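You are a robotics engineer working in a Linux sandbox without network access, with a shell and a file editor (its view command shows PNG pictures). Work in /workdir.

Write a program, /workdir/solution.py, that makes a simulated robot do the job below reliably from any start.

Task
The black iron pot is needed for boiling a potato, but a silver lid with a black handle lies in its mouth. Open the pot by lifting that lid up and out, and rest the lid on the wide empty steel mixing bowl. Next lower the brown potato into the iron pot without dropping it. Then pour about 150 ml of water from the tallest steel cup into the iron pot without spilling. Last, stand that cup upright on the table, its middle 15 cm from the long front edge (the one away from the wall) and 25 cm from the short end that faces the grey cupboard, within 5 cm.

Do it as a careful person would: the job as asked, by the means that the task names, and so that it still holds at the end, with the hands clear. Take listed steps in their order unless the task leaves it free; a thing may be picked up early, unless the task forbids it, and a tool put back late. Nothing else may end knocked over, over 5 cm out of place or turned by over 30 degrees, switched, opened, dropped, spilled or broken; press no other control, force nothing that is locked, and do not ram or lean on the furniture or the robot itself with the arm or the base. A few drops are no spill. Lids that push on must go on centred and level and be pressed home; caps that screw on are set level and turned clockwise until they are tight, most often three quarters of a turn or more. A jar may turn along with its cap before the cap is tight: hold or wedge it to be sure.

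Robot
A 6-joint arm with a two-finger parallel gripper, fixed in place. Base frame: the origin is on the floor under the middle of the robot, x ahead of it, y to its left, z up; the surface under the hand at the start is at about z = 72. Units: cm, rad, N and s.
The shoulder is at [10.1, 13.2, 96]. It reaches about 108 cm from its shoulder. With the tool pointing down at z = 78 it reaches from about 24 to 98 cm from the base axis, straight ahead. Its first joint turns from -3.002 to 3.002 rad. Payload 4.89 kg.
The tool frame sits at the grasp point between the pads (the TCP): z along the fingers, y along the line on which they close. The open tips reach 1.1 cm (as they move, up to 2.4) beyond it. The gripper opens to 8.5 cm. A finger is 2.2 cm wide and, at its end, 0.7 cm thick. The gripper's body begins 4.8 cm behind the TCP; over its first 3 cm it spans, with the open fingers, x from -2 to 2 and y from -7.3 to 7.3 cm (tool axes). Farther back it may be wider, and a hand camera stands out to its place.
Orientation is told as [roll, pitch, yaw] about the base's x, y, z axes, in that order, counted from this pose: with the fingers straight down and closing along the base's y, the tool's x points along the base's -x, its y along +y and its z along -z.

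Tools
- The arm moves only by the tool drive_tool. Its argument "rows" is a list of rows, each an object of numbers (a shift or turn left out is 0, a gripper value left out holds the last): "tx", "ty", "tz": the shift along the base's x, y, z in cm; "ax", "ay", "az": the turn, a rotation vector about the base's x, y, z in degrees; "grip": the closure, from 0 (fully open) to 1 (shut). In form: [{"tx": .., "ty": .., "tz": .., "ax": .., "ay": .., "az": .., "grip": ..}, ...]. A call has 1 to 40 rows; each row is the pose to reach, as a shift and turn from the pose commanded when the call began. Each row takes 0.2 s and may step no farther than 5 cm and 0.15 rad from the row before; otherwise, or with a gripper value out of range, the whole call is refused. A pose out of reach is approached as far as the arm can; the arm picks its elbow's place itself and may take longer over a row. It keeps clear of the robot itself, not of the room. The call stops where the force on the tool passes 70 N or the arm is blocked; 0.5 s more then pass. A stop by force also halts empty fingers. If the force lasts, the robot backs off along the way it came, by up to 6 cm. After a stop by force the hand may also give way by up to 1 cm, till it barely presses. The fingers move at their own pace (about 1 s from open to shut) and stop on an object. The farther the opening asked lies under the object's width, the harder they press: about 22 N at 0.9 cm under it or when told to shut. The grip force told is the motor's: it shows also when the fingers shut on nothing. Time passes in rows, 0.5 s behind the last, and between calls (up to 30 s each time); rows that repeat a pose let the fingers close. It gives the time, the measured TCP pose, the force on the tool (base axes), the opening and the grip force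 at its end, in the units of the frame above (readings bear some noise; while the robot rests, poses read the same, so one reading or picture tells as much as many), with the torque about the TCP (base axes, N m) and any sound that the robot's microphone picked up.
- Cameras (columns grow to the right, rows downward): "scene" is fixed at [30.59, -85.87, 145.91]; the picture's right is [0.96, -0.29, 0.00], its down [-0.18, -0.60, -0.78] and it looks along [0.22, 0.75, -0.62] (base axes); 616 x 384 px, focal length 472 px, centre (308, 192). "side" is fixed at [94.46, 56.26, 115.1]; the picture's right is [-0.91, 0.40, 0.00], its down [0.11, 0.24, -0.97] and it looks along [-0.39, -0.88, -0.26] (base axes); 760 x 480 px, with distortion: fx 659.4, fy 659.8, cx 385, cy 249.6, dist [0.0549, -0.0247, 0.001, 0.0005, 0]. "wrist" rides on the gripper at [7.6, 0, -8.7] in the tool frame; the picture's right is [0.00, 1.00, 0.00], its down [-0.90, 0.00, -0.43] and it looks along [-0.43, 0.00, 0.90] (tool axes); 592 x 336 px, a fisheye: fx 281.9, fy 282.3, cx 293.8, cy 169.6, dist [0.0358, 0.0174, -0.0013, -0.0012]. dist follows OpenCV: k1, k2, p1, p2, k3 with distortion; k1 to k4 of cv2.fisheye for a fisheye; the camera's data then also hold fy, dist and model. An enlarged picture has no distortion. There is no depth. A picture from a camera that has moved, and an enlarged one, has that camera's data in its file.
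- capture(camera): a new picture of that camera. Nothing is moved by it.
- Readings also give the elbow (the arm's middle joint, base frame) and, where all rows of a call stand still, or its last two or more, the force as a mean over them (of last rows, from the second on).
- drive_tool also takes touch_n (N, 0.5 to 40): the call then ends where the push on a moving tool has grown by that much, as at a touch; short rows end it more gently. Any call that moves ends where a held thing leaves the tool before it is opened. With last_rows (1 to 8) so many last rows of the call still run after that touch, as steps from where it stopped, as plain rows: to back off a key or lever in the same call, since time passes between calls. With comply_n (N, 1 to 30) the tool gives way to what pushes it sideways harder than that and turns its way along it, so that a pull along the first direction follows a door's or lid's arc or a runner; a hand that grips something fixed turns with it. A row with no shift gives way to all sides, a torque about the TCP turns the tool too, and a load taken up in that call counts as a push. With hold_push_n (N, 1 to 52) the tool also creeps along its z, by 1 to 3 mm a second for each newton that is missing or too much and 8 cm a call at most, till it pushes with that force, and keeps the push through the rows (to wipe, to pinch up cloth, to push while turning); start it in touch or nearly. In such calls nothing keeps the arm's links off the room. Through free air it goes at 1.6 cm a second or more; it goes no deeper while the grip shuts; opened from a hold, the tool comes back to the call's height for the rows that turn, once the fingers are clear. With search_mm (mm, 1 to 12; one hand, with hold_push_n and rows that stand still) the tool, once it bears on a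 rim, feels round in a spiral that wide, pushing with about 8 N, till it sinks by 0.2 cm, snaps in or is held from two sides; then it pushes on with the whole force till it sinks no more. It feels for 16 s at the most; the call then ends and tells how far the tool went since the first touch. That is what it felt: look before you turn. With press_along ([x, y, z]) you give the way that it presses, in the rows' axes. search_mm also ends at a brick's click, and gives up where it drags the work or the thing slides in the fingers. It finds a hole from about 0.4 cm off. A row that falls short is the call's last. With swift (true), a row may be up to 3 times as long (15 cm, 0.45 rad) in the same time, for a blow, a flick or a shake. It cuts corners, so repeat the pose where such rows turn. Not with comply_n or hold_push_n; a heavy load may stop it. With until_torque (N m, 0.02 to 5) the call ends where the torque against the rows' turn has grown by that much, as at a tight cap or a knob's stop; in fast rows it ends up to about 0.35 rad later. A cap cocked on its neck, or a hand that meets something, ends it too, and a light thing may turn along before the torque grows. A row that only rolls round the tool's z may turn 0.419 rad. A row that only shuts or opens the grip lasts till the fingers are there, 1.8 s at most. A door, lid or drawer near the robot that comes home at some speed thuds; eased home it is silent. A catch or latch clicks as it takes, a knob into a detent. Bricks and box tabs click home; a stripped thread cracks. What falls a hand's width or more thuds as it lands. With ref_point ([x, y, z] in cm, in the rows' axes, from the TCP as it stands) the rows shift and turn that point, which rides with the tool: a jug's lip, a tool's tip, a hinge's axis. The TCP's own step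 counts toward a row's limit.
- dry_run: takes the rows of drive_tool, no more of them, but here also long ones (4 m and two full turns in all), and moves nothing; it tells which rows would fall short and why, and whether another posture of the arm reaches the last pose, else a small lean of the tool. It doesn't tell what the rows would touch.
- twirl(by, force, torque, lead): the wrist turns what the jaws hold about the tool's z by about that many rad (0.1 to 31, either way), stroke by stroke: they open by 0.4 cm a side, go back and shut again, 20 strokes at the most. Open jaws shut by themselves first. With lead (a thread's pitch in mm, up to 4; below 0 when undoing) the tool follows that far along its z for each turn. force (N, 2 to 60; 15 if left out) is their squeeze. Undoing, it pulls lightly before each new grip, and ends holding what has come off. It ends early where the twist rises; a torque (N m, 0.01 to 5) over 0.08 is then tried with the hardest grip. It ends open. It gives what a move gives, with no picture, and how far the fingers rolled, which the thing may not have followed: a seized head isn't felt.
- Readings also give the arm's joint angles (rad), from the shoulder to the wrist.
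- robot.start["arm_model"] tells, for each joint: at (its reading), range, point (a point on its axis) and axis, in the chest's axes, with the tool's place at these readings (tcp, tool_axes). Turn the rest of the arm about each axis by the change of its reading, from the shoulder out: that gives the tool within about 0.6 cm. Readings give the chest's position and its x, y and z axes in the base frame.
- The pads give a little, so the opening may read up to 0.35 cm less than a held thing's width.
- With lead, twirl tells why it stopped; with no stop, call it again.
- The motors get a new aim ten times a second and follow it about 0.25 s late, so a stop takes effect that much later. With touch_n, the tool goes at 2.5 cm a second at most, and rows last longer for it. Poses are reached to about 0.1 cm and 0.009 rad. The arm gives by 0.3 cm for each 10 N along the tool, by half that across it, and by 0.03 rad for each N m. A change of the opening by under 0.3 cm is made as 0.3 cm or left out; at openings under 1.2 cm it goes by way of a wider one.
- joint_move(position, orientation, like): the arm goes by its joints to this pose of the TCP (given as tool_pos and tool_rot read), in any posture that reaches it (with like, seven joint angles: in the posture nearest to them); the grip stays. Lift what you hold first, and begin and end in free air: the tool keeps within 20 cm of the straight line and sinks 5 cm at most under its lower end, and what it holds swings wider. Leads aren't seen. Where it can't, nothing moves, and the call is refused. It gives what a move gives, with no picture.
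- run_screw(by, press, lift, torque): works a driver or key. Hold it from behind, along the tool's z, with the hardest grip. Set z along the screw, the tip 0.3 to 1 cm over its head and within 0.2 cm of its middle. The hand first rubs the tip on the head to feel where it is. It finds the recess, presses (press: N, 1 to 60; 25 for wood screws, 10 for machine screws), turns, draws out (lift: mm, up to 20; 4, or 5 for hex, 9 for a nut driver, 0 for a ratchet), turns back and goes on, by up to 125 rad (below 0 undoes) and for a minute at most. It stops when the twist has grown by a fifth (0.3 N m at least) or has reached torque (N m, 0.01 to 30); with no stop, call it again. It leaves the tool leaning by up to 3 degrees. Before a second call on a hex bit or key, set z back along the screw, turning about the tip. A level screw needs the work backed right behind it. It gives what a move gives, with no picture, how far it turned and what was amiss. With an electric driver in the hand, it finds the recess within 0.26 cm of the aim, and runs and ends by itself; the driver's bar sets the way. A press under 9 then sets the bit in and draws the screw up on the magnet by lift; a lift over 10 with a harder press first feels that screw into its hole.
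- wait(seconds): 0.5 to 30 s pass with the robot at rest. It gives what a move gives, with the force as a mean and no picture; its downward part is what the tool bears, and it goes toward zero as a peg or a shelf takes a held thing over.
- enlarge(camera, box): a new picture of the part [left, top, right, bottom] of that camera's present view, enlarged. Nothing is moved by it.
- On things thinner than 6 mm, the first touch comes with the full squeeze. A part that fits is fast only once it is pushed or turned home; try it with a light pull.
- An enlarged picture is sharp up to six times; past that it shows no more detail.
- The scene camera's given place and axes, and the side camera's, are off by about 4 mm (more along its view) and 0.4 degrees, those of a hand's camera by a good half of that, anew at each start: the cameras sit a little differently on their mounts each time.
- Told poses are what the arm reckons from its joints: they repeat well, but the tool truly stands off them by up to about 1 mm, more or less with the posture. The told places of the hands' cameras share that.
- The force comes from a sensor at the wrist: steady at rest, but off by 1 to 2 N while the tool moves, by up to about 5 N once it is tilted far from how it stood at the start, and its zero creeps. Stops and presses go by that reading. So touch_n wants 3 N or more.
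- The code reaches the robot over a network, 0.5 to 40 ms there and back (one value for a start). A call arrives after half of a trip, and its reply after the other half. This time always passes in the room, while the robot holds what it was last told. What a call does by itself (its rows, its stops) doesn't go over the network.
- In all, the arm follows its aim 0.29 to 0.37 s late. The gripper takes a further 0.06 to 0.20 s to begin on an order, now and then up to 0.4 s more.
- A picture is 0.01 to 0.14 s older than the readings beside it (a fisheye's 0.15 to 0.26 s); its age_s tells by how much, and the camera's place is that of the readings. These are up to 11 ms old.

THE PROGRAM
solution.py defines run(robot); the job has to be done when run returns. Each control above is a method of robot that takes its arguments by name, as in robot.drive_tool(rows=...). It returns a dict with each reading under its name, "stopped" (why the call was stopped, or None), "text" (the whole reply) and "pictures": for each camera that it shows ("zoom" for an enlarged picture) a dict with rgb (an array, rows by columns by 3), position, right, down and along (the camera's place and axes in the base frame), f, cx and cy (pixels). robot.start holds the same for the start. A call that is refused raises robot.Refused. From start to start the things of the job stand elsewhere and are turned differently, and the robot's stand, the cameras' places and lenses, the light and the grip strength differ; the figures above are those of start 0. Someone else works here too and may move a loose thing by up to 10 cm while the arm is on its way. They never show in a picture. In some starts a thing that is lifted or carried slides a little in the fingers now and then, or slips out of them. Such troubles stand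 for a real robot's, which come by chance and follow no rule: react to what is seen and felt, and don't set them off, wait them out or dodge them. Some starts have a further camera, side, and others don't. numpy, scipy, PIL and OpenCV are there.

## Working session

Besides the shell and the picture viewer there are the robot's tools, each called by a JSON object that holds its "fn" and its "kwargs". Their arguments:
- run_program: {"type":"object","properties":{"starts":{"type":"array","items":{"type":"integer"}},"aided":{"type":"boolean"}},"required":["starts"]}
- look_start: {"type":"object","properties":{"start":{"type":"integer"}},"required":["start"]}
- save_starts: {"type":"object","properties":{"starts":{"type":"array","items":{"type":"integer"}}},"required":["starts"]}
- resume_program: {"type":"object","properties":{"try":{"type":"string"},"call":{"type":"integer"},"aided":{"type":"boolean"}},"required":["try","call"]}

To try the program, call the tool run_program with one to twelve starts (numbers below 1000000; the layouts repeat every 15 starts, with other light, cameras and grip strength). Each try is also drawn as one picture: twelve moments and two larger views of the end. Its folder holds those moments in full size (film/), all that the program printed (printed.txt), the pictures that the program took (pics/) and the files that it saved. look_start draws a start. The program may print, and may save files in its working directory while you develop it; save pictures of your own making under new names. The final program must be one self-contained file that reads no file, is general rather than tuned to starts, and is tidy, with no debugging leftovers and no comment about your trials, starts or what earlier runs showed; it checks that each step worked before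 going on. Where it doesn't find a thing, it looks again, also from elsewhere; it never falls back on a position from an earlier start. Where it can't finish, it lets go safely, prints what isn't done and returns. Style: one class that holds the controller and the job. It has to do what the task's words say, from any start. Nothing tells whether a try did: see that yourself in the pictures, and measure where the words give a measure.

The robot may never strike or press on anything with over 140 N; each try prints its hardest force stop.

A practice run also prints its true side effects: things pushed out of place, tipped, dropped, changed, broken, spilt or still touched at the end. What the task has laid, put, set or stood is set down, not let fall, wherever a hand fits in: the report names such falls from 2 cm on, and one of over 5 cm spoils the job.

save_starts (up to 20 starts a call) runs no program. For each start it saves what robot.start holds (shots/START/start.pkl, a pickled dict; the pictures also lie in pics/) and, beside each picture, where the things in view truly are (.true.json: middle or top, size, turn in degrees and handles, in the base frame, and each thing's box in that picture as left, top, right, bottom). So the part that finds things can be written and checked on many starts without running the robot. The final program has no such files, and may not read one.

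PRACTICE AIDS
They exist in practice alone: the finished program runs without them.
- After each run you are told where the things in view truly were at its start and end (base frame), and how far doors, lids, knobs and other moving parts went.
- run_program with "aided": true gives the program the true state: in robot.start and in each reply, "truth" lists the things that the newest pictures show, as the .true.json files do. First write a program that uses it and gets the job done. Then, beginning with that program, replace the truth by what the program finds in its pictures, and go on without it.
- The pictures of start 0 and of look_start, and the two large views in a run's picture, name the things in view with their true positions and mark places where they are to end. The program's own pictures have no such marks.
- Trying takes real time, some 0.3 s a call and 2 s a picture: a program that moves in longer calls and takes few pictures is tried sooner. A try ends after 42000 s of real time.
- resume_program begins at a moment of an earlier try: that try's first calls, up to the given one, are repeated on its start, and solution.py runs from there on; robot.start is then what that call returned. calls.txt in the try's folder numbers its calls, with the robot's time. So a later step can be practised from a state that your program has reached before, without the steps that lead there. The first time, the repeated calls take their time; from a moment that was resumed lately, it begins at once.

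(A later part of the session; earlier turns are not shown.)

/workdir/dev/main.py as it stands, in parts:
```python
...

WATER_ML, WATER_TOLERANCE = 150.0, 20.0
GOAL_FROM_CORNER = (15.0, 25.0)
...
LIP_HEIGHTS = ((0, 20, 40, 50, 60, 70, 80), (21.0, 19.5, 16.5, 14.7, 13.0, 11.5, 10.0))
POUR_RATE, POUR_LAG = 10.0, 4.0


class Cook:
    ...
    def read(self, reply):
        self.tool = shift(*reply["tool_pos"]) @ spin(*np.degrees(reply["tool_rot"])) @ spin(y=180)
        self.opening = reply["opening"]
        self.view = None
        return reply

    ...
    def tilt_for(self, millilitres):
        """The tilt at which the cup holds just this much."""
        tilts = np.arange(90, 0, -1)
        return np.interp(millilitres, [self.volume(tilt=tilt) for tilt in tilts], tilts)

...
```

```bash
cd /workdir && sed -n 330,600p dev/main.py
```

```text
            self.release()
        except (RuntimeError, self.robot.Refused) as trouble:
            print(f"Clearing the hand: {trouble}.")

    # ------------------------------------------------------------------ seeing

    def look(self):
        """The wrist camera's view from here, taken once the arm has settled."""
        if self.view is None:
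            self.wait(0.5)
            self.view = self.view_of(self.robot.capture(camera="wrist")["pictures"]["wrist"])
        return self.view

    def view_of(self, picture):
        """A picture made ready for matching, with masks for the fingers and what they hold."""
        camera = shift(*picture["position"])
        camera[:3, :3] = np.c_[picture["right"], picture["down"], picture["along"]]
        rgb = picture["rgb"].astype(np.float32)
        view = SimpleNamespace(
            camera=camera, holding=self.holding,
            focal=np.array([picture["f"], picture["fy"]]),
            centre=np.array([picture["cx"], picture["cy"]]) - 0.5,
            lens=[*picture["dist"][::-1], 1.0],
            grey=cv2.GaussianBlur(rgb.mean(2), (0, 0), 0.7),
            yellow=cv2.GaussianBlur(rgb[..., 0] - rgb[..., 2], (0, 0), 1.0))
        inner, tip = self.opening / 2 - 0.15, 2.5 - 1.3 * (self.opening / FULL_OPENING) ** 2
        pad = [(inner, tip), (inner + 1.15, tip), (inner, tip - 4.2), (inner + 1.75, tip - 4.2)]
        link = [(inner, tip - 3.7), (inner + 3.05, tip - 3.9), (inner + 3.55, -6.5), (0.8, -6.5)]
        fingers = [np.array([(x, side * y, z) for y, z in part for x in (-1.4, front)])
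                   for side in (-1, 1) for part, front in ((pad, 1.3), (link, 1.9))]
        whole = np.pad(np.ones(np.subtract(view.grey.shape, 6), np.float32), 3)
        view.past_fingers = view.past_load = self.cover(view, whole, self.tool, fingers)
        if self.holding:
            load = [np.r_[ring(radius, 0), ring(radius, height)][:, :3] + (x, 0, 0)
                    for x, radius, height in BODIES[self.holding]]
            view.past_load = self.cover(view, view.past_fingers, self.tool @ self.held, load)
        return view

    def cover(self, view, mask, pose, solids):
        """The mask with the hulls of these point sets blanked out."""
        mask = mask.copy()
        for points in solids:
            pixels = self.project(view, self.relative(view, pose), points)
            cv2.fillConvexPoly(mask, cv2.convexHull(pixels.astype(np.int32)), 0)
        return mask

    def relative(self, view, pose):
        """A pose in the frame of the view's camera."""
        return inv(view.camera @ self.mount) @ pose

    @staticmethod
    def project(view, relative, points):
        rays = place(relative, points)
        radius = np.hypot(rays[..., 0], rays[..., 1]) + 1e-9
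        angle = np.arctan2(radius, rays[..., 2])
        bent = angle * np.polyval(view.lens, np.minimum(angle, 1.5) ** 2)
        return rays[..., :2] * (bent / radius)[..., None] * view.focal + view.centre

    @staticmethod
    def sample(image, pixels):
        return cv2.remap(image, pixels.astype(np.float32), None, cv2.INTER_LINEAR)

    def slope(self, image, pixels, directions):
        return (self.sample(image, pixels + 0.7 * directions)
                - self.sample(image, pixels - 0.7 * directions))

    @staticmethod
    def layers(view, name):
        """The picture channel that shows a thing best, and the mask of where it can show."""
        return (view.yellow if name == "potato" else view.grey,
                view.past_fingers if name.split()[0] == view.holding else view.past_load)

    def trace(self, view, name, relative):
        """An outline in the picture: pixels, unit normals, pixels per cm and visibility."""
        points, outward = MODELS[name].points, 0.01 * MODELS[name].normals
        pixels, ahead, outside = self.project(view, relative, np.array(
            [points, points + outward[:, [1, 0, 2]] * (-1, 1, 0), points + outward]))
        scale = norm(ahead - pixels, axis=1) + 1e-9
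        normals = (ahead - pixels)[:, ::-1] * (1, -1) / scale[:, None]
        normals *= np.sign(np.sum((outside - pixels) * normals, axis=1))[:, None]
        seen = self.sample(self.layers(view, name)[1], pixels[None])[0] > 0.9
        if name.startswith("lid"):
            eye = inv(relative)[:3, 3]
            under_dome = (DOME_HEIGHT - points[:, 2]) / np.maximum(eye[2] - points[:, 2], 0.1)
            crossing = points + (eye - points) * under_dome[:, None]
            seen &= (under_dome <= 0) | (norm(crossing[:, :2], axis=1) > DOME_RADIUS + 0.2)
        return pixels, normals, 100 * scale, seen

    def edges(self, view, name, relative, reach):
        """Match the outline to picture edges within `reach` cm: points, pixels and normals."""
        pixels, normals, scale, seen = self.trace(view, name, relative)
        steps = np.linspace(-1, 1, 31)
        offsets = np.maximum(reach * scale, 1.5)[:, None] * steps
        lines = pixels[:, None] + normals[:, None] * offsets[..., None]
        slopes = self.slope(self.layers(view, name)[0], lines, normals[:, None])
        signs = MODELS[name].signs[:, None]
        slopes = np.where(signs == 0, abs(slopes), slopes * signs) * (1 - 0.3 * steps ** 2)
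        best = slopes.argmax(1)
        good = seen & (slopes.max(1) > 4) & (best > 0) & (best < len(steps) - 1)
        return MODELS[name].points[good], lines[good, best[good]], (normals / scale[:, None])[good]

    def support(self, view, name, pose):
        """The share of the outline, at this pose, along which the picture shows a sharp edge."""
        thing, image = MODELS[name], self.layers(view, name)[0]
        pixels, normals, scale, seen = self.trace(view, name, self.relative(view, pose))
        across, along = self.slope(image, pixels, np.array([normals, normals[:, ::-1] * (1, -1)]))
        signs = np.where(thing.signs == 0, np.sign(across), thing.signs)
        aside = normals * np.maximum(3.0, 1.2 * thing.play * scale)[:, None]
        flanks = self.slope(image, np.array([pixels - aside, pixels + aside]), normals)
        crest = np.maximum(signs * across - np.maximum(signs * flanks, 0).max(0), 0)
        scores = crest ** 2 / (crest ** 2 + 8 * along ** 2 + 6)
        return scores[seen].sum() / max(seen.sum(), thing.share * len(seen))

    def fit(self, views, name, pose, slack, reaches, mount_slack=0.0):
        """Refine a pose, and the camera's mount if it is given slack, on the views' edges.

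        A slack is the expected error along or about an axis of the frame; 0 keeps it fixed.
        """
        slack = np.r_[slack, np.full(6, mount_slack)]
        free = np.flatnonzero(slack)
        prior = 1 / slack[free] ** 2
        starts = [self.relative(view, pose) for view in views]

        def relatives(change):
            before, after = inv(nudge(change[6:])), nudge(change[:6])
            return [before @ start @ after for start in starts]

        def errors(change, matches):
            return np.concatenate([
                np.sum((self.project(view, relative, points) - pixels) * normals, axis=1)
                for view, relative, (points, pixels, normals)
                in zip(views, relatives(change), matches)])

        change = np.zeros(12)
        for reach in reaches:
            matches = [self.edges(view, name, relative, reach)
                       for view, relative in zip(views, relatives(change))]
            error = errors(change, matches)
            rates = np.array([(errors(change + 1e-3 * unit, matches) - error) / 1e-3
                              for unit in np.eye(12)[free]])
            step = np.zeros(len(free))
            for _ in range(5):
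                weighted = rates * 0.1 / ((reach / 4) ** 2 + (error + step @ rates) ** 2)
                step = -np.linalg.solve(weighted @ rates.T + np.diag(prior),
                                        weighted @ error + prior * change[free])
            change[free] += step
        self.mount = self.mount @ nudge(change[6:])
        return pose @ nudge(change[:6])

    def candidates(self, view, name, level=TABLE, count=4):
        """The likeliest poses of a thing that stands at this level, anywhere in the view."""
        thing = MODELS[name]
        cell = 0.15 if thing.play < 0.5 else 0.25
        xs, ys = np.meshgrid(*(np.arange(low - 12, high + 12, cell) for low, high in WORK_AREA))
        plane = np.stack([xs, ys, np.full_like(xs, thing.points[:, 2].mean())], axis=-1)
        pixels = self.project(view, self.relative(view, shift(z=level)), plane)
        image, seen = (self.sample(layer, pixels) for layer in self.layers(view, name))
        slopes = (cv2.Sobel(image, -1, 1, 0) + 1j * cv2.Sobel(image, -1, 0, 1)) / 8
        slopes *= seen / np.sqrt(abs(slopes) ** 2 + 9)
        fields = np.float32([seen, slopes.real, slopes.imag, (slopes**2).real, (slopes**2).imag])
        maps = []
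        for yaw in thing.yaws:
            visible, *parts = (cv2.filter2D(field, -1, kernel, borderType=cv2.BORDER_CONSTANT)
                               for field, kernel in zip(fields, self.kernels(thing, yaw, cell))
                               if kernel.any())
            maps.append(sum(parts) / np.maximum(visible, thing.share))
        scores, turns, poses = np.max(maps, axis=0), np.argmax(maps, axis=0), []
        for values, (low, high) in zip((xs, ys), WORK_AREA):
            scores[(values < low) | (values > high)] = -1
        for _ in range(count):
            peak = np.unravel_index(scores.argmax(), scores.shape)
            poses.append(shift(xs[peak], ys[peak], level) @ spin(z=thing.yaws[turns[peak]]))
            scores[np.hypot(xs - xs[peak], ys - ys[peak]) < 3] = -1
        return poses

    @staticmethod
    def kernels(thing, yaw, cell):
        """A turned outline drawn on a grid: its weight, signed and unsigned edge directions."""
        cells = np.rint(place(spin(z=yaw), thing.points)[:, 1::-1] / cell).astype(int)
        normals = place(spin(z=yaw), thing.normals) @ (1, 1j, 0)
        signed, unsigned = normals * thing.signs, normals ** 2 * (thing.signs == 0)
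        half = abs(cells).max() + 4
        grid = np.zeros((2 * half + 1, 2 * half + 1, 5), np.float32)
        np.add.at(grid, tuple(cells.T + half),
                  np.c_[abs(normals), signed.real, signed.imag, unsigned.real, unsigned.imag])
        return cv2.GaussianBlur(grid / len(cells), (0, 0), 0.7).transpose(2, 0, 1)

    def best(self, view, name, poses):
        return max(poses, key=lambda pose: self.support(view, name, pose))

    def proven(self, view, name, pose):
        return self.support(view, name, pose) >= MODELS[name].least

    def match_standing(self, view, name):
        thing = MODELS[name]
        slack = (1, 1, 0 if self.calibrated else 1, 0, 0, 10 if len(thing.yaws) > 1 else 0)
        reaches = thing.play * np.array([1.5, 1.0, 0.6])
        return self.best(view, name, [self.fit([view], name, pose, slack, reaches)
                                      for pose in self.candidates(view, name)])

    def match_lid(self, view):
        """The lid as it was last seen, aslant in the pot, or flat on the bowl or the table."""
        seeds = [self.places["lid"]] if "lid" in self.places else []
        seeds += [self.places["pot"] @ spin(z=yaw) @ LID_IN_POT for yaw in range(0, 360, 20)]
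        for level in (TABLE, TABLE + BOWL_HEIGHT):
            seeds += self.candidates(view, "lid disc", level, 2)
        disc = self.best(view, "lid disc", [
            self.fit([view], "lid disc", seed, (1, 1, 1, 6, 6, 0), (0.8, 0.5, 0.3, 0.2, 0.12))
            for seed in seeds])
        turned = sorted((disc @ spin(z=yaw) for yaw in np.arange(0, 360, 0.5)),
                        key=lambda pose: -self.support(view, "lid handle", pose))
        return self.best(view, "lid handle", [
            self.fit([view], "lid", pose, (0.3, 0.3, 0.3, 2, 2, 3), (0.3, 0.2, 0.12))
            for pose in turned[:6]])

    def spot(self, name):
        """Note where the view from here shows a thing; tell whether it does."""
        view = self.look()
        pose = self.match_lid(view) if name == "lid" else self.match_standing(view, name)
        parts = ("lid", "lid handle") if name == "lid" else (name,)
        found = all(self.proven(view, part, pose) for part in parts)
        if found:
            self.places[name] = pose
        return found

    def find(self, name, *first):
        """Look for a thing from the given poses and then, if the hand is empty, all round."""
        others = [] if self.holding else self.lookouts
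        for lookout in [*first, *others]:
            way = [lookout] if self.holding else self.route(lookout)
            if self.reachable(*way):
                self.move(*way)
                if self.spot(name):
                    return self.places[name]
        raise RuntimeError(f"the {name} is nowhere to be seen")

    def close_in(self, name, hover):
        """Go to the pose that `hover` gives for a thing until a look from there agrees."""
        for _ in range(ATTEMPTS):
            expected = self.places[name]
            self.travel(hover())
            if not self.spot(name):
                break
            if norm(self.places[name][:3, 3] - expected[:3, 3]) < 1.0:
                return
        raise RuntimeError(f"the {name} is not where it was")

    def overhead(self, name, heading, height):
        """The tool pose with the camera looking straight down on a thing."""
        camera = shift(*self.places[name][:2, 3], TABLE + height)
        return camera @ hand(heading, 90 - CAMERA_TILT) @ shift(*-CAMERA_PLACE)

    def track(self):
        """Measure how the held lid or cup sits in the fingers now."""
        view, name = self.look(), self.holding
        slack = (0.6, 0.2, 0.6, 1, 6, 1 if name == "lid" else 0)
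        pose = self.best(view, name, [
            self.fit([view], name, self.tool @ shift(x, 0, z) @ spin(y=angle) @ self.held,
                     slack, (0.5, 0.3, 0.2, 0.12, 0.08))
            for x, z, angle in product((0, -0.8, -1.6), (0, 0.8, -0.6), (0, -8, 8, -16, 16))])
        if not self.proven(view, name, pose):
            raise RuntimeError(f"the {name} does not sit properly in the fingers")
        self.held = inv(self.tool) @ pose

    def calibrate(self):
        """Find how the wrist camera truly sits, from views of the bowl's rim all round."""
        views, sightings = [], []
        for heading, height in ((80, 33), (170, 33), (260, 33), (260, 50)):
            self.travel(self.overhead("bowl", heading, height))
            if not self.spot("bowl"):
                raise RuntimeError("the bowl is not where it was")
```

```bash
cd /workdir && sed -n 600,900p dev/main.py; cat dev/tail.py; cat dev/build.sh; cat dev/exp.py; ls runs
```

```text
                raise RuntimeError("the bowl is not where it was")
            views.append(self.look())
            sightings.append(self.places["bowl"][:2, 3])
        bowl = self.fit(views, "bowl", shift(*np.mean(sightings, axis=0), TABLE),
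                        (2, 2, 0, 0, 0, 0), (1.2, 0.9, 0.6, 0.4, 0.25, 0.15, 0.12), mount_slack=0.3)
        if np.ptp(sightings, axis=0).max() > 2.5 or not all(
                self.proven(view, "bowl", bowl) for view in views):
            self.mount = np.eye(4)
            raise RuntimeError("the views of the bowl disagree")
        self.places["bowl"], self.calibrated = bowl, True

    # ------------------------------------------------------------------- water

    @staticmethod
    def volume(depth=0.0, tilt=0.0):
        """The ml in the cup when it is filled to `depth` under its rim, or brimful at a tilt."""
        depths, thickness = np.linspace(depth, CUP_DEPTH, 200, retstep=True)
        radii = CUP_RADIUS - CUP_TAPER * depths
        chords = np.clip((CUP_RADIUS - depths / np.tan(np.radians(tilt) + 1e-9)) / radii, -1, 1)
        areas = radii ** 2 * (np.arccos(chords) - chords * np.sqrt(1 - chords ** 2))
        return thickness * (areas[1:] + areas[:-1]).sum() / 2

    def tilt_for(self, millilitres):
        """The tilt at which the cup holds just this much."""
        tilts = np.arange(90, 0, -1)
        return np.interp(millilitres, [self.volume(tilt=tilt) for tilt in tilts], tilts)

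    def water_in_cup(self):
        """The ml in the held cup, from the water line on its far wall."""
        view = self.look()
        depths, angles = np.meshgrid(np.arange(0.8, CUP_DEPTH, 0.04),
                                     np.radians(np.arange(-55, 56, 5)))
        radii = CUP_RADIUS - CUP_TAPER * depths
        wall = np.stack([radii * np.cos(angles), radii * np.sin(angles), CUP_RIM - depths], axis=-1)
        pixels = self.project(view, self.relative(view, self.tool @ self.held), wall)
        shade = np.log(self.sample(view.grey, pixels) + 4)
        rise = np.median(shade[:, 10:] - shade[:, :-10], axis=0)
        if rise.max() < 0.15:
            raise RuntimeError("no water line is to be seen in the cup")
        return self.volume(depth=depths[0, rise.argmax() + 5])

    def tipped(self, tilt):
        """The tool pose that holds the cup over the pot at this tilt, its lip low."""
        lip = (self.places["pot"] @ spin(z=POUR_HEADING + POUR_ASIDE)
               @ shift(LIP_PAST_MIDDLE, 0, np.interp(tilt, *LIP_HEIGHTS)))
        return self.tool_for(lip @ spin(y=tilt) @ shift(-CUP_RADIUS, 0, -CUP_RIM)
                             @ spin(z=-POUR_ASIDE))

    def pour(self, present, wanted):
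        """Tip the cup in one even sweep until `wanted` of the `present` ml are left in it."""
        first, last = self.tilt_for(present) - 6, self.tilt_for(wanted) + POUR_LAG
        sweep = np.linspace(first, last, int((last - first) / (POUR_RATE * ROW_TIME)) + 2)
        back = np.arange(last - 5, 0, -5)
        self.follow([self.tipped(tilt) for tilt in np.arange(0, first, 3)])
        self.follow([self.tipped(tilt) for tilt in np.r_[sweep, last, back, 0]])
        self.wait(2.0)

    # ----------------------------------------------------------------- the job

    def survey(self):
        self.set_opening(FULL_OPENING)
        if not self.calibrated:
            self.find("bowl")
            self.calibrate()
        self.goal = self.find("table corner") @ shift(*GOAL_FROM_CORNER)
        self.find("potato", self.tool)

    def lid_on_bowl(self):
        lid = self.places["lid"]
        return (apart(lid, self.places["bowl"]) < 2.0 and lid[2, 2] > np.cos(np.radians(7))
                and abs(lid[2, 3] - TABLE - BOWL_HEIGHT) < 1.0)

    def take_lid(self):
        """Grasp the lid along its handle, lift it clear and level it."""
        def grasp(pitch):
            pose = self.places["lid"] @ LID_GRASP @ hand(180, pitch) @ shift(z=-1)
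            return self.raised(pose, TABLE + 2.4)

        def hover(pitch):
            return shift(*6 * self.places["lid"][:3, 2]) @ grasp(pitch)

        pitch = self.choose((24, 45, 65), lambda pitch: self.clearance(grasp(pitch), "lid"),
                            lambda pitch: [*self.route(hover(pitch)), grasp(pitch)])
        self.set_opening(6.0)
        self.close_in("lid", lambda: hover(pitch))
        if self.move(hover(pitch), grasp(pitch), step=0.5, touch=5):
            raise RuntimeError("the fingers met something on the way to the handle")
        self.grasp("lid", 2.2, 3.4)
        self.move(shift(z=13) @ self.tool, step=1.5)
        lid = self.tool @ self.held
        self.move(self.tool_for(shift(*lid[:2, 3], TABLE + 20) @ spin(z=bearing(lid[:, 0]))))
        self.track()

    def move_lid(self):
        """Lift the lid out of the pot and rest it on the bowl."""
        def rest(heading):
            return self.places["bowl"] @ shift(z=BOWL_HEIGHT) @ spin(z=heading + 180)

        def room(heading):
            handle = [rest(heading) @ shift(x) for x in (12, 15.5, 19)]
            gap = min(apart(part, spot) for part in handle
                      for spot in (self.places["potato"], self.goal))
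            return min(gap - 8.5, self.clearance(self.tool_for(rest(heading)), "lid"))

        def above(heading, ahead, left, up):
            return self.tool_for(rest(heading) @ shift(-ahead, -left, up))

        self.find("pot")
        self.close_in("pot", lambda: self.overhead("pot", 90, 42))
        self.find("lid", self.tool)
        if self.lid_on_bowl():
            return
        self.take_lid()
        heading = self.choose((52, 45, 60, 70, 90, 120, 150), room,
                              lambda heading: [above(heading, 0, 0, 14), above(heading, 0, 0, -1)])
        self.find("bowl", *(above(heading, *offset) for offset in
                            ((0, 17, 14), (-4, 26, 18), (6, 12, 18), (-6, -16, 22))))
        self.move(above(heading, 0, 0, 12), above(heading, 0, 0, 5))
        self.track()
        self.lower(above(heading, 0, 0, 0), early=1.2)
        self.release()
        self.find("lid", self.overhead("lid", heading + 100, 42))
        if not self.lid_on_bowl():
            raise RuntimeError("the lid does not lie level on the bowl")

    def potato_in_pot(self):
        return apart(self.places["potato"], self.places["pot"]) < POT_RADIUS - 2

    def take_potato(self):
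        """Grasp the potato from above, across its width, and lift it."""
        def grasp(twist):
            potato = self.places["potato"]
            heading = (bearing(potato[:, 0]) - middle + 90) % 180 + middle - 90 + twist
            return shift(*potato[:2, 3], TABLE + POTATO_MIDDLE) @ hand(heading, 90)

        middle = (bearing(self.places["potato"][:, 0]) - 50) % 180 + 50
        self.set_opening(FULL_OPENING)
        self.close_in("potato", lambda: shift(z=20) @ grasp(0))
        twist = self.choose((0, -12, 12), lambda twist: self.clearance(grasp(twist), "potato"),
                            lambda twist: [grasp(twist)])
        self.close_in("potato", lambda: shift(z=10) @ grasp(twist))
        self.move(shift(z=7) @ grasp(twist), step=1.5)
        if self.move(grasp(twist), step=0.5, touch=6):
            raise RuntimeError("the fingers met something on the way to the potato")
        self.grasp("potato", 4.8, 7.8)
        self.move(shift(z=17) @ self.tool, step=1.5)

    def load_potato(self):
        """Lower the potato into the pot, crosswise and short of where the water will fall."""
        def over_pot(height, ahead=0.0, left=1.2):
            return (self.places["pot"] @ spin(z=POUR_HEADING + POUR_ASIDE + 90)
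                    @ shift(ahead, left, height) @ hand(0, 90))

        self.find("potato")
        if self.potato_in_pot():
            return
        self.take_potato()
        self.find("pot", over_pot(21, -4), over_pot(30, -8), over_pot(32, 0, 12))
        self.move(over_pot(self.tool[2, 3] - TABLE))
        self.lower(over_pot(POT_FLOOR + POTATO_MIDDLE), early=2.5)
        self.release()
        self.find("potato", self.overhead("pot", 140, 40))
        self.find("pot", self.tool)
        if not self.potato_in_pot():
            raise RuntimeError("the potato is not in the pot")

    def take_cup(self):
        """Grasp the cup from the side, read how much it holds and lift it."""
        def cup(heading):
            return shift(*self.places["cup"][:3, 3]) @ spin(z=heading)

        def grasp(heading, back=0.0):
            return self.backed_off(cup(heading) @ CUP_GRASP, back)

        self.fold_wrist()
        self.set_opening(FULL_OPENING)
        ahead = bearing(self.find("cup")[:2, 3] - BASE_AXIS)
        heading = self.choose(
            ahead + np.array([0, -10, 10, -20, -35]),
            lambda heading: min(self.clearance(grasp(heading, back), "cup") for back in (0, 8)),
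            lambda heading: [*self.route(grasp(heading, 8)), grasp(heading)])
        self.close_in("cup", lambda: shift(z=11) @ grasp(heading, 3) @ spin(y=-10))
        self.move(shift(z=10) @ grasp(heading, 8), grasp(heading, 8))
        self.close_in("cup", lambda: grasp(heading, 8))
        self.move(grasp(heading, 7), step=1.0)
        if self.move(grasp(heading), step=0.5, touch=4):
            raise RuntimeError("the fingers met something on the way to the cup")
        self.places["cup"] = cup(heading)
        self.grasp("cup", 6.8, 8.3)
        self.track()
        self.water = self.water_in_cup()
        self.fill = self.fill or self.water
        self.move(shift(z=CUP_LIFT) @ self.tool, step=1.5)

    def add_water(self):
        """Pour from the cup into the pot until its level has sunk by the amount asked."""
        def beside_pot(heading, back, right, up):
            return self.tool_for(self.places["pot"] @ spin(z=heading) @ shift(-back, -right, up))

        self.take_cup()
        self.find("pot", beside_pot(0, 14, 24, 16), beside_pot(-15, 10, 22, 20),
                  beside_pot(10, 8, 32, 22), beside_pot(-10, 10, -22, 22))
        self.move(self.raised(self.tipped(0), self.tool[2, 3]), self.tipped(0))
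        wanted = self.fill - WATER_ML
        for extra in (0, 10, 20):
            self.track()
            if self.water < wanted + WATER_TOLERANCE:
                break
            self.pour(self.water, wanted - extra)
            self.track()
            self.move(self.tipped(0))
            self.water = self.water_in_cup()
        print(f"Poured about {self.fill - self.water:.0f} ml of the cup's {self.fill:.0f} ml.")

    def stand_cup(self):
        """Stand the cup on its spot, or as near as the lid leaves room for the fingers."""
        def stand(option, up=0.0):
            x, y, heading = option
            return self.tool_for(self.goal @ shift(x, y, up) @ spin(z=heading))

        if not self.holding:
            self.take_cup()
        spots = [spot for spot in product(np.arange(-3, 3.1, 0.5), repeat=2) if norm(spot) <= 3]
        option = self.choose(
            [(*spot, heading) for spot in sorted(spots, key=norm) for heading in (-85, -70)],
            lambda option: self.clearance(stand(option), "cup"),
            lambda option: [stand(option, CUP_LIFT), stand(option, -1)])
        self.move(self.raised(self.tool, stand(option, CUP_LIFT)[2, 3]), stand(option, CUP_LIFT))
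        self.track()
        self.move(stand(option, CUP_LIFT - 1))
        self.lower(stand(option), early=1.2)
        self.release()
        if apart(self.find("cup", self.tool), self.goal) > 4.2:
            raise RuntimeError("the cup does not stand on its spot")
        self.move(self.raised(self.tool))

    def attempt(self, step):
        """Try a step, after any trouble anew with an empty hand; tell whether it worked."""
        for _ in range(ATTEMPTS):
            try:
                step()
                return True
            except (RuntimeError, self.robot.Refused) as trouble:
                print(f"Trouble: {trouble}.")
                self.let_go()
                self.lookouts = self.lookouts[1:] + self.lookouts[:1]
        return False

    def run(self):
        steps = [("finding the things", self.survey),
                 ("resting the lid on the bowl", self.move_lid),
                 ("lowering the potato into the pot", self.load_potato),
                 ("pouring the water", self.add_water),
                 ("standing the cup on its spot", self.stand_cup)]
        for index, (_, step) in enumerate(steps):
            if not self.attempt(step):
                print("Not done: " + ", ".join(name for name, _ in steps[index:]) + ".")
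                return
        print("The job is done.")


def run(robot):
    Cook(robot).run()


# ---- development wrapper
import pickle, traceback
KEY = {'small cooker lid': 'lid', 'steel mixing bowl': 'bowl', 'potato': 'potato', 'black iron pot': 'pot', 'steel water cup': 'cup'}
np.set_printoptions(precision=2, suppress=True, linewidth=170)
def brief(p): return f"{p[:3,3]} h{bearing(p[:,0]):.0f} t{np.degrees(np.arccos(np.clip(p[2,2],-1,1))):.1f}"
class Proxy:
    def __init__(s, robot, dev): s.r = robot; s.dev = dev; s.start = robot.start; s.Refused = robot.Refused; s.n = 0; s.t = 0; s.last = None
    def __getattr__(s, name):
        def call(**kw):
            s.n += 1; r = getattr(s.r, name)(**kw); s.t = r.get('time_s', s.t); s.last = r
            if r.get('stopped') or 'sound' in r.get('text', ''): s.dev.say(name, 'STOP', r.get('stopped'), r.get('sound'), r.get('tool_pos'), r.get('contact_force'))
            if name == 'dry_run' and 'would fall short' in r: s.dev.say('dry', r['text'][:150].replace('\n', ' '))
            return r
        return call
class Dev(Cook):
    def __init__(s, robot):
        s.out = open('log.txt', 'w'); s.log = []; s.K = {}; Cook.__init__(s, Proxy(robot, s))
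    def say(s, *a): print(f'#{s.robot.n} t{s.robot.t}', *a, file=s.out, flush=True)
    def view_of(s, pic):
        for t in s.robot.last.get('truth') or []:
            if t['name'] in KEY: s.K[KEY[t['name']]] = t
        s.log.append((f'{len(s.log):02d}', pic, s.tool[:3, 3].copy(), s.tool[:3, :3].copy(), dict(s.K), dict(mount=s.mount, holding=s.holding, held=s.held, places=dict(s.places)), s.opening))
        return Cook.view_of(s, pic)
    def proven(s, view, name, pose):
        k = s.K.get(name)
        s.say(f'  pic{len(s.log)-1}', name, f'{s.support(view, name, pose):.2f}', brief(pose), (k['centre'], k['yaw'], k['tilt']) if k else '')
        return Cook.proven(s, view, name, pose)
    def track(s):
        h = s.held; Cook.track(s); s.say('  track', s.holding, change_between(h, s.held), 'open', s.opening)
    def choose(s, options, room, way):
        o = Cook.choose(s, options, room, way); s.say('  chose', o, f'room {room(o):.2f} first {room(options[0]):.2f}'); return o
    def water_in_cup(s):
        w = Cook.water_in_cup(s); s.say(f'  WATER {w:.0f} pic{len(s.log)-1}'); return w
    def grasp(s, *a):
        try: Cook.grasp(s, *a)
        finally: s.say('  grasp', a[0], s.opening, s.robot.last['finger_force'], s.robot.last['contact_force'])
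    def let_go(s):
        s.say('TROUBLE', traceback.format_exc()[-700:]); Cook.let_go(s)
    def attempt(s, step):
        s.say('STEP', step.__name__); return Cook.attempt(s, step)
    def pour(s, *a):
        s.say('POUR', a); pickle.dump({k: v for k, v in s.__dict__.items() if k not in ('robot', 'out', 'log', 'view')}, open(f'state{s.robot.n}.pkl', 'wb'))
        if POURING: Cook.pour(s, *a)
def run(robot):
    d = Dev(robot)
    try: d.run()
    finally: pickle.dump(d.log, open('log.pkl', 'wb'))
def extra_shots(d, tag):
    for cam in ('scene', 'side'):
        if cam in d.robot.start['pictures'] or cam == 'scene':
            try: r = d.robot.capture(camera=cam); d.log.append((tag + cam, r['pictures'][cam], d.tool[:3, 3].copy(), d.tool[:3, :3].copy()))
            except Exception as e: pass
def inspect(d):
    d.travel(d.overhead('pot', -10, 40)); d.look()
    for box in ([130, 0, 300, 170], [290, 0, 460, 170], [130, 150, 300, 320], [290, 150, 460, 320]):
        r = d.robot.enlarge(camera='wrist', box=box); d.log.append(('Z', r['pictures']['zoom'], d.tool[:3, 3].copy(), d.tool[:3, :3].copy()))
#!/bin/bash
# usage: build.sh [extra python lines / files]
cd /workdir; cat dev/main.py dev/tail.py > solution.py
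for a in "$@"; do if [ -f "$a" ]; then cat "$a"; else echo "$a"; fi; done >> solution.py
python3 -c "import ast;ast.parse(open('solution.py').read())"
POURING=True
def run(robot):
    d = restore(robot)
    try:
        first, last = d.tilt_for(d.fill) - 6, d.tilt_for(d.fill - 150) + LAG
        sweep = np.linspace(first, last, int((last - first) / (RATE * ROW_TIME)) + 2)
        d.follow([d.tipped(t) for t in np.arange(0, first, 3)])
        d.follow([d.tipped(t) for t in np.r_[sweep, [last] * HOLD, np.arange(last - 5, 0, -5), 0]])
        d.wait(2); d.track(); d.move(d.tipped(0)); print('left', d.water_in_cup(), 'of', d.fill)
        d.stand_cup(); inspect(d)
    finally: pickle.dump(d.log, open('log.pkl', 'wb'))
002_start0
003_start0
004_start0
004_start1
004_start3
004_start4
005_start0
006_start0
007_start0
007_start1
007_start2
007_start3
007_start4
007_start5
007_start6
007_start7
008_start10
008_start11
008_start12
008_start13
008_start14
008_start8
008_start9
009_start1001
009_start123456
009_start15
009_start17
009_start19
009_start21
009_start23
009_start25
009_start2503
009_start40007
009_start50012
009_start777777
010_start0
010_start10
010_start12
010_start13
010_start14
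010_start2
010_start6
010_start8
011_start0
012_start0
012_start5
013_start0
013_start4
014_start0
```

```bash
cd /workdir && python3 - <<'E'
s=open('dev/main.py').read()
s=s.replace("WATER_ML, WATER_TOLERANCE = 150.0, 20.0","WATER_ML, WATER_TOLERANCE = 150.0, 15.0")
s=s.replace("""POUR_RATE, POUR_LAG = 10.0, 4.0
""","""POUR_RATE = 10.0
POUR_LAGS = ((20.0, 100.0), (4.5, 7.0))  # by ml to pour: how far the flow trails the tilt
""")
s=s.replace("""        first, last = self.tilt_for(present) - 6, self.tilt_for(wanted) + POUR_LAG
""","""        first = self.tilt_for(present) - 6
        last = self.tilt_for(wanted) + np.interp(present - wanted, *POUR_LAGS)
""")
open('dev/main.py','w').write(s)
E
dev/build.sh 'POURING=False'; nproc; cat runs/013_start0/log.txt | cut -c1-170 | head -90
```

```text
2
#0 t0 STEP survey
#5 t5.0   pic0 bowl 0.77 [ 63.41 -30.18  71.29] h0 t0.0 ([63.4, -29.7, 75.1], -2.0, 0)
#8 t10.3   pic1 bowl 0.92 [ 62.96 -29.86  71.24] h0 t0.0 ([63.4, -29.7, 75.1], -2.0, 0)
#11 t15.6   pic2 bowl 0.91 [ 63.46 -30.06  71.26] h0 t0.0 ([63.4, -29.7, 75.1], -2.0, 0)
#14 t20.9   pic3 bowl 0.91 [ 63.65 -29.59  71.24] h0 t0.0 ([63.4, -29.7, 75.1], -2.0, 0)
#17 t23.8   pic4 bowl 0.84 [ 63.65 -29.64  71.24] h0 t0.0 ([63.4, -29.7, 75.1], -2.0, 0)
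#17 t23.8   pic4 bowl 0.92 [ 63.31 -29.73  72.  ] h0 t0.0 ([63.4, -29.7, 75.1], -2.0, 0)
#17 t23.8   pic4 bowl 0.91 [ 63.31 -29.73  72.  ] h0 t0.0 ([63.4, -29.7, 75.1], -2.0, 0)
#17 t23.8   pic4 bowl 0.91 [ 63.31 -29.73  72.  ] h0 t0.0 ([63.4, -29.7, 75.1], -2.0, 0)
#17 t23.8   pic4 bowl 0.85 [ 63.31 -29.73  72.  ] h0 t0.0 ([63.4, -29.7, 75.1], -2.0, 0)
#21 t28.2   pic5 table corner 0.87 [ 22.79 -61.04  72.  ] h-0 t0.0 
#21 t28.2   pic5 potato 0.93 [ 41.48 -38.3   72.  ] h83 t0.0 ([41.7, -38.3, 74.6], 91.0, 0)
#21 t28.2 STEP move_lid
#25 t32.0   pic6 pot 0.39 [65.84 -6.64 72.  ] h0 t0.0 ([65.8, -6.5, 76.4], -90.0, 0)
#28 t36.4   pic7 pot 0.63 [65.66 -6.55 72.  ] h0 t0.0 ([65.8, -6.5, 76.4], -90.0, 0)
#28 t36.4   pic7 lid 0.79 [65.66 -7.32 76.23] h-90 t25.1 ([65.8, -11.1, 80.4], -90.0, 25)
#28 t36.4   pic7 lid handle 0.81 [65.66 -7.32 76.23] h-90 t25.1 
#29 t36.4   chose 24 room 1.85 first 1.85
#33 t41.6   pic8 lid 0.69 [65.75 -7.33 76.12] h-90 t25.0 ([65.8, -11.1, 80.4], -90.0, 25)
#33 t41.6   pic8 lid handle 0.74 [65.75 -7.33 76.12] h-90 t25.0 
#35 t47.0   grasp lid 2.79 22.1 [-0.5, -1.5, 1.6]
#39 t52.9   pic9 lid 0.72 [65.86 -7.37 92.04] h-90 t0.0 ([65.8, -12.6, 94.3], -90.0, 0)
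#39 t52.9   track lid [-0.08  0.07  0.1  -0.32 -0.39  0.11] open 2.79
#40 t52.9   chose 52 room 3.48 first 3.48
#44 t57.7   pic10 bowl 0.83 [ 63.08 -29.88  72.  ] h0 t0.0 ([63.4, -29.7, 75.1], -2.0, 0)
#47 t62.2   pic11 lid 0.86 [ 63.15 -29.94  83.27] h-128 t0.1 ([59.9, -34.0, 85.5], -128.0, 0)
#47 t62.2   track lid [ 0.   -0.02 -0.04 -0.04 -0.1   0.15] open 2.79
#49 t66.0 drive_tool STOP stopped in row 10: the force on the tool changed by as much as was asked; the commanded pose now lies on the row's line, as far along as the too
#55 t74.6   pic12 lid 0.84 [ 63.   -29.87  78.22] h-128 t0.2 ([59.8, -34.0, 80.4], -128.0, 0)
#55 t74.6   pic12 lid handle 0.76 [ 63.   -29.87  78.22] h-128 t0.2 
#55 t74.6 STEP load_potato
#59 t78.4   pic13 potato 0.93 [ 41.44 -38.29  72.  ] h83 t0.0 ([41.7, -38.3, 74.6], 91.0, 0)
#63 t85.3   pic14 potato 0.91 [ 41.53 -38.15  72.  ] h83 t0.0 ([41.7, -38.3, 74.6], 91.0, 0)
#64 t85.3   chose 0 room 3.86 first 3.86
#67 t88.2   pic15 potato 0.88 [ 41.55 -38.17  72.  ] h83 t0.0 ([41.7, -38.3, 74.6], 91.0, 0)
#70 t95.7   grasp potato 6.6 21.9 [0.1, 0.7, 0.6]
#75 t104.4   pic16 pot 0.26 [66.77 -9.19 72.  ] h0 t0.0 ([65.8, -6.5, 76.4], -90.0, 0)
#79 t107.2   pic17 pot 0.50 [65.71 -6.43 72.  ] h0 t0.0 ([65.8, -6.5, 76.4], -90.0, 0)
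#82 t115.4 drive_tool STOP stopped in row 14: the force on the tool changed by as much as was asked; the commanded pose now lies on the row's line, as far along as the to
#88 t121.4   pic18 potato 0.92 [64.89 -7.35 72.  ] h142 t0.0 ([65.2, -7.3, 75.0], 147.0, 0)
#88 t121.4   pic18 pot 0.65 [65.7  -6.56 72.  ] h0 t0.0 ([65.8, -6.5, 76.4], -90.0, 0)
#88 t121.4 STEP add_water
#95 t131.8   pic19 cup 0.64 [ 85.79 -31.04  72.  ] h0 t0.0 ([86.0, -31.0, 77.6], -90.0, 0)
#96 t131.8   chose -21.254986119917852 room 1.04 first 1.04
#99 t135.2   pic20 cup 0.92 [ 85.85 -31.05  72.  ] h0 t0.0 ([86.0, -31.0, 77.6], -90.0, 0)
#103 t138.9   pic21 cup 0.62 [ 85.8  -31.05  72.  ] h0 t0.0 ([86.0, -31.0, 77.6], -90.0, 0)
#106 t145.8   grasp cup 7.56 22.0 [-2.9, -0.7, -1.3]
#108 t146.8   pic22 cup 0.78 [ 85.79 -31.01  71.94] h-21 t0.6 ([86.0, -31.0, 77.6], -90.0, 0)
#108 t146.8   track cup [-0.07 -0.03  0.01  0.08 -0.51  0.23] open 7.56
#108 t146.8   WATER 247 pic22
#113 t155.0   pic23 pot 0.73 [65.74 -6.47 72.  ] h0 t0.0 ([65.8, -6.5, 76.4], -90.0, 0)
#116 t160.2   pic24 cup 0.91 [64.74 -7.36 82.1 ] h20 t0.5 ([64.9, -7.3, 87.7], -49.0, 0)
#116 t160.2   track cup [-0.01 -0.07 -0.02  0.08  0.23  0.32] open 7.56
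#116 t160.2 POUR (np.float64(246.62331944184223), np.float64(96.62331944184223))
#121 t174.5   pic25 cup 0.88 [64.85 -7.47 82.16] h20 t0.3 ([65.0, -7.4, 87.8], -49.0, 1)
#121 t174.5   track cup [ 0.02 -0.02  0.06 -0.04  0.26  0.15] open 7.56
#124 t176.6   WATER 123 pic26
#124 t176.6   pic26 cup 0.87 [64.91 -7.53 82.16] h20 t0.3 ([65.0, -7.5, 87.8], -49.0, 1)
#124 t176.6   track cup [-0.01 -0.   -0.01 -0.06 -0.05  0.12] open 7.56
#124 t176.6 POUR (np.float64(123.19879223864305), np.float64(86.62331944184223))
#129 t190.7   pic27 cup 0.90 [64.96 -7.47 82.02] h20 t0.5 ([65.0, -7.4, 87.7], -49.0, 1)
#129 t190.7   track cup [ 0.04 -0.02  0.23  0.13  1.07  0.04] open 7.56
#132 t192.8   WATER 96 pic28
#132 t192.8   pic28 cup 0.91 [64.9  -7.49 82.2 ] h20 t0.2 ([65.0, -7.4, 87.9], -49.0, 1)
#132 t192.8   track cup [-0.01  0.01 -0.06  0.11 -0.3  -0.07] open 7.56
#132 t192.8 STEP stand_cup
#133 t192.8   chose (np.float64(0.0), np.float64(0.0), -85) room 9.44 first 9.44
#136 t202.4   pic29 cup 0.95 [ 37.72 -36.    86.07] h-85 t1.0 ([37.9, -36.1, 91.7], -154.0, 1)
#136 t202.4   track cup [ 0.05  0.13 -0.1  -0.37 -0.68 -0.62] open 7.56
#139 t207.9 drive_tool STOP stopped in row 10: the force on the tool changed by as much as was asked; the commanded pose now lies on the row's line, as far along as the t
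#144 t213.4   pic30 cup 0.88 [ 37.89 -36.2   72.  ] h0 t0.0 ([38.0, -36.2, 77.6], -154.0, 0)
```

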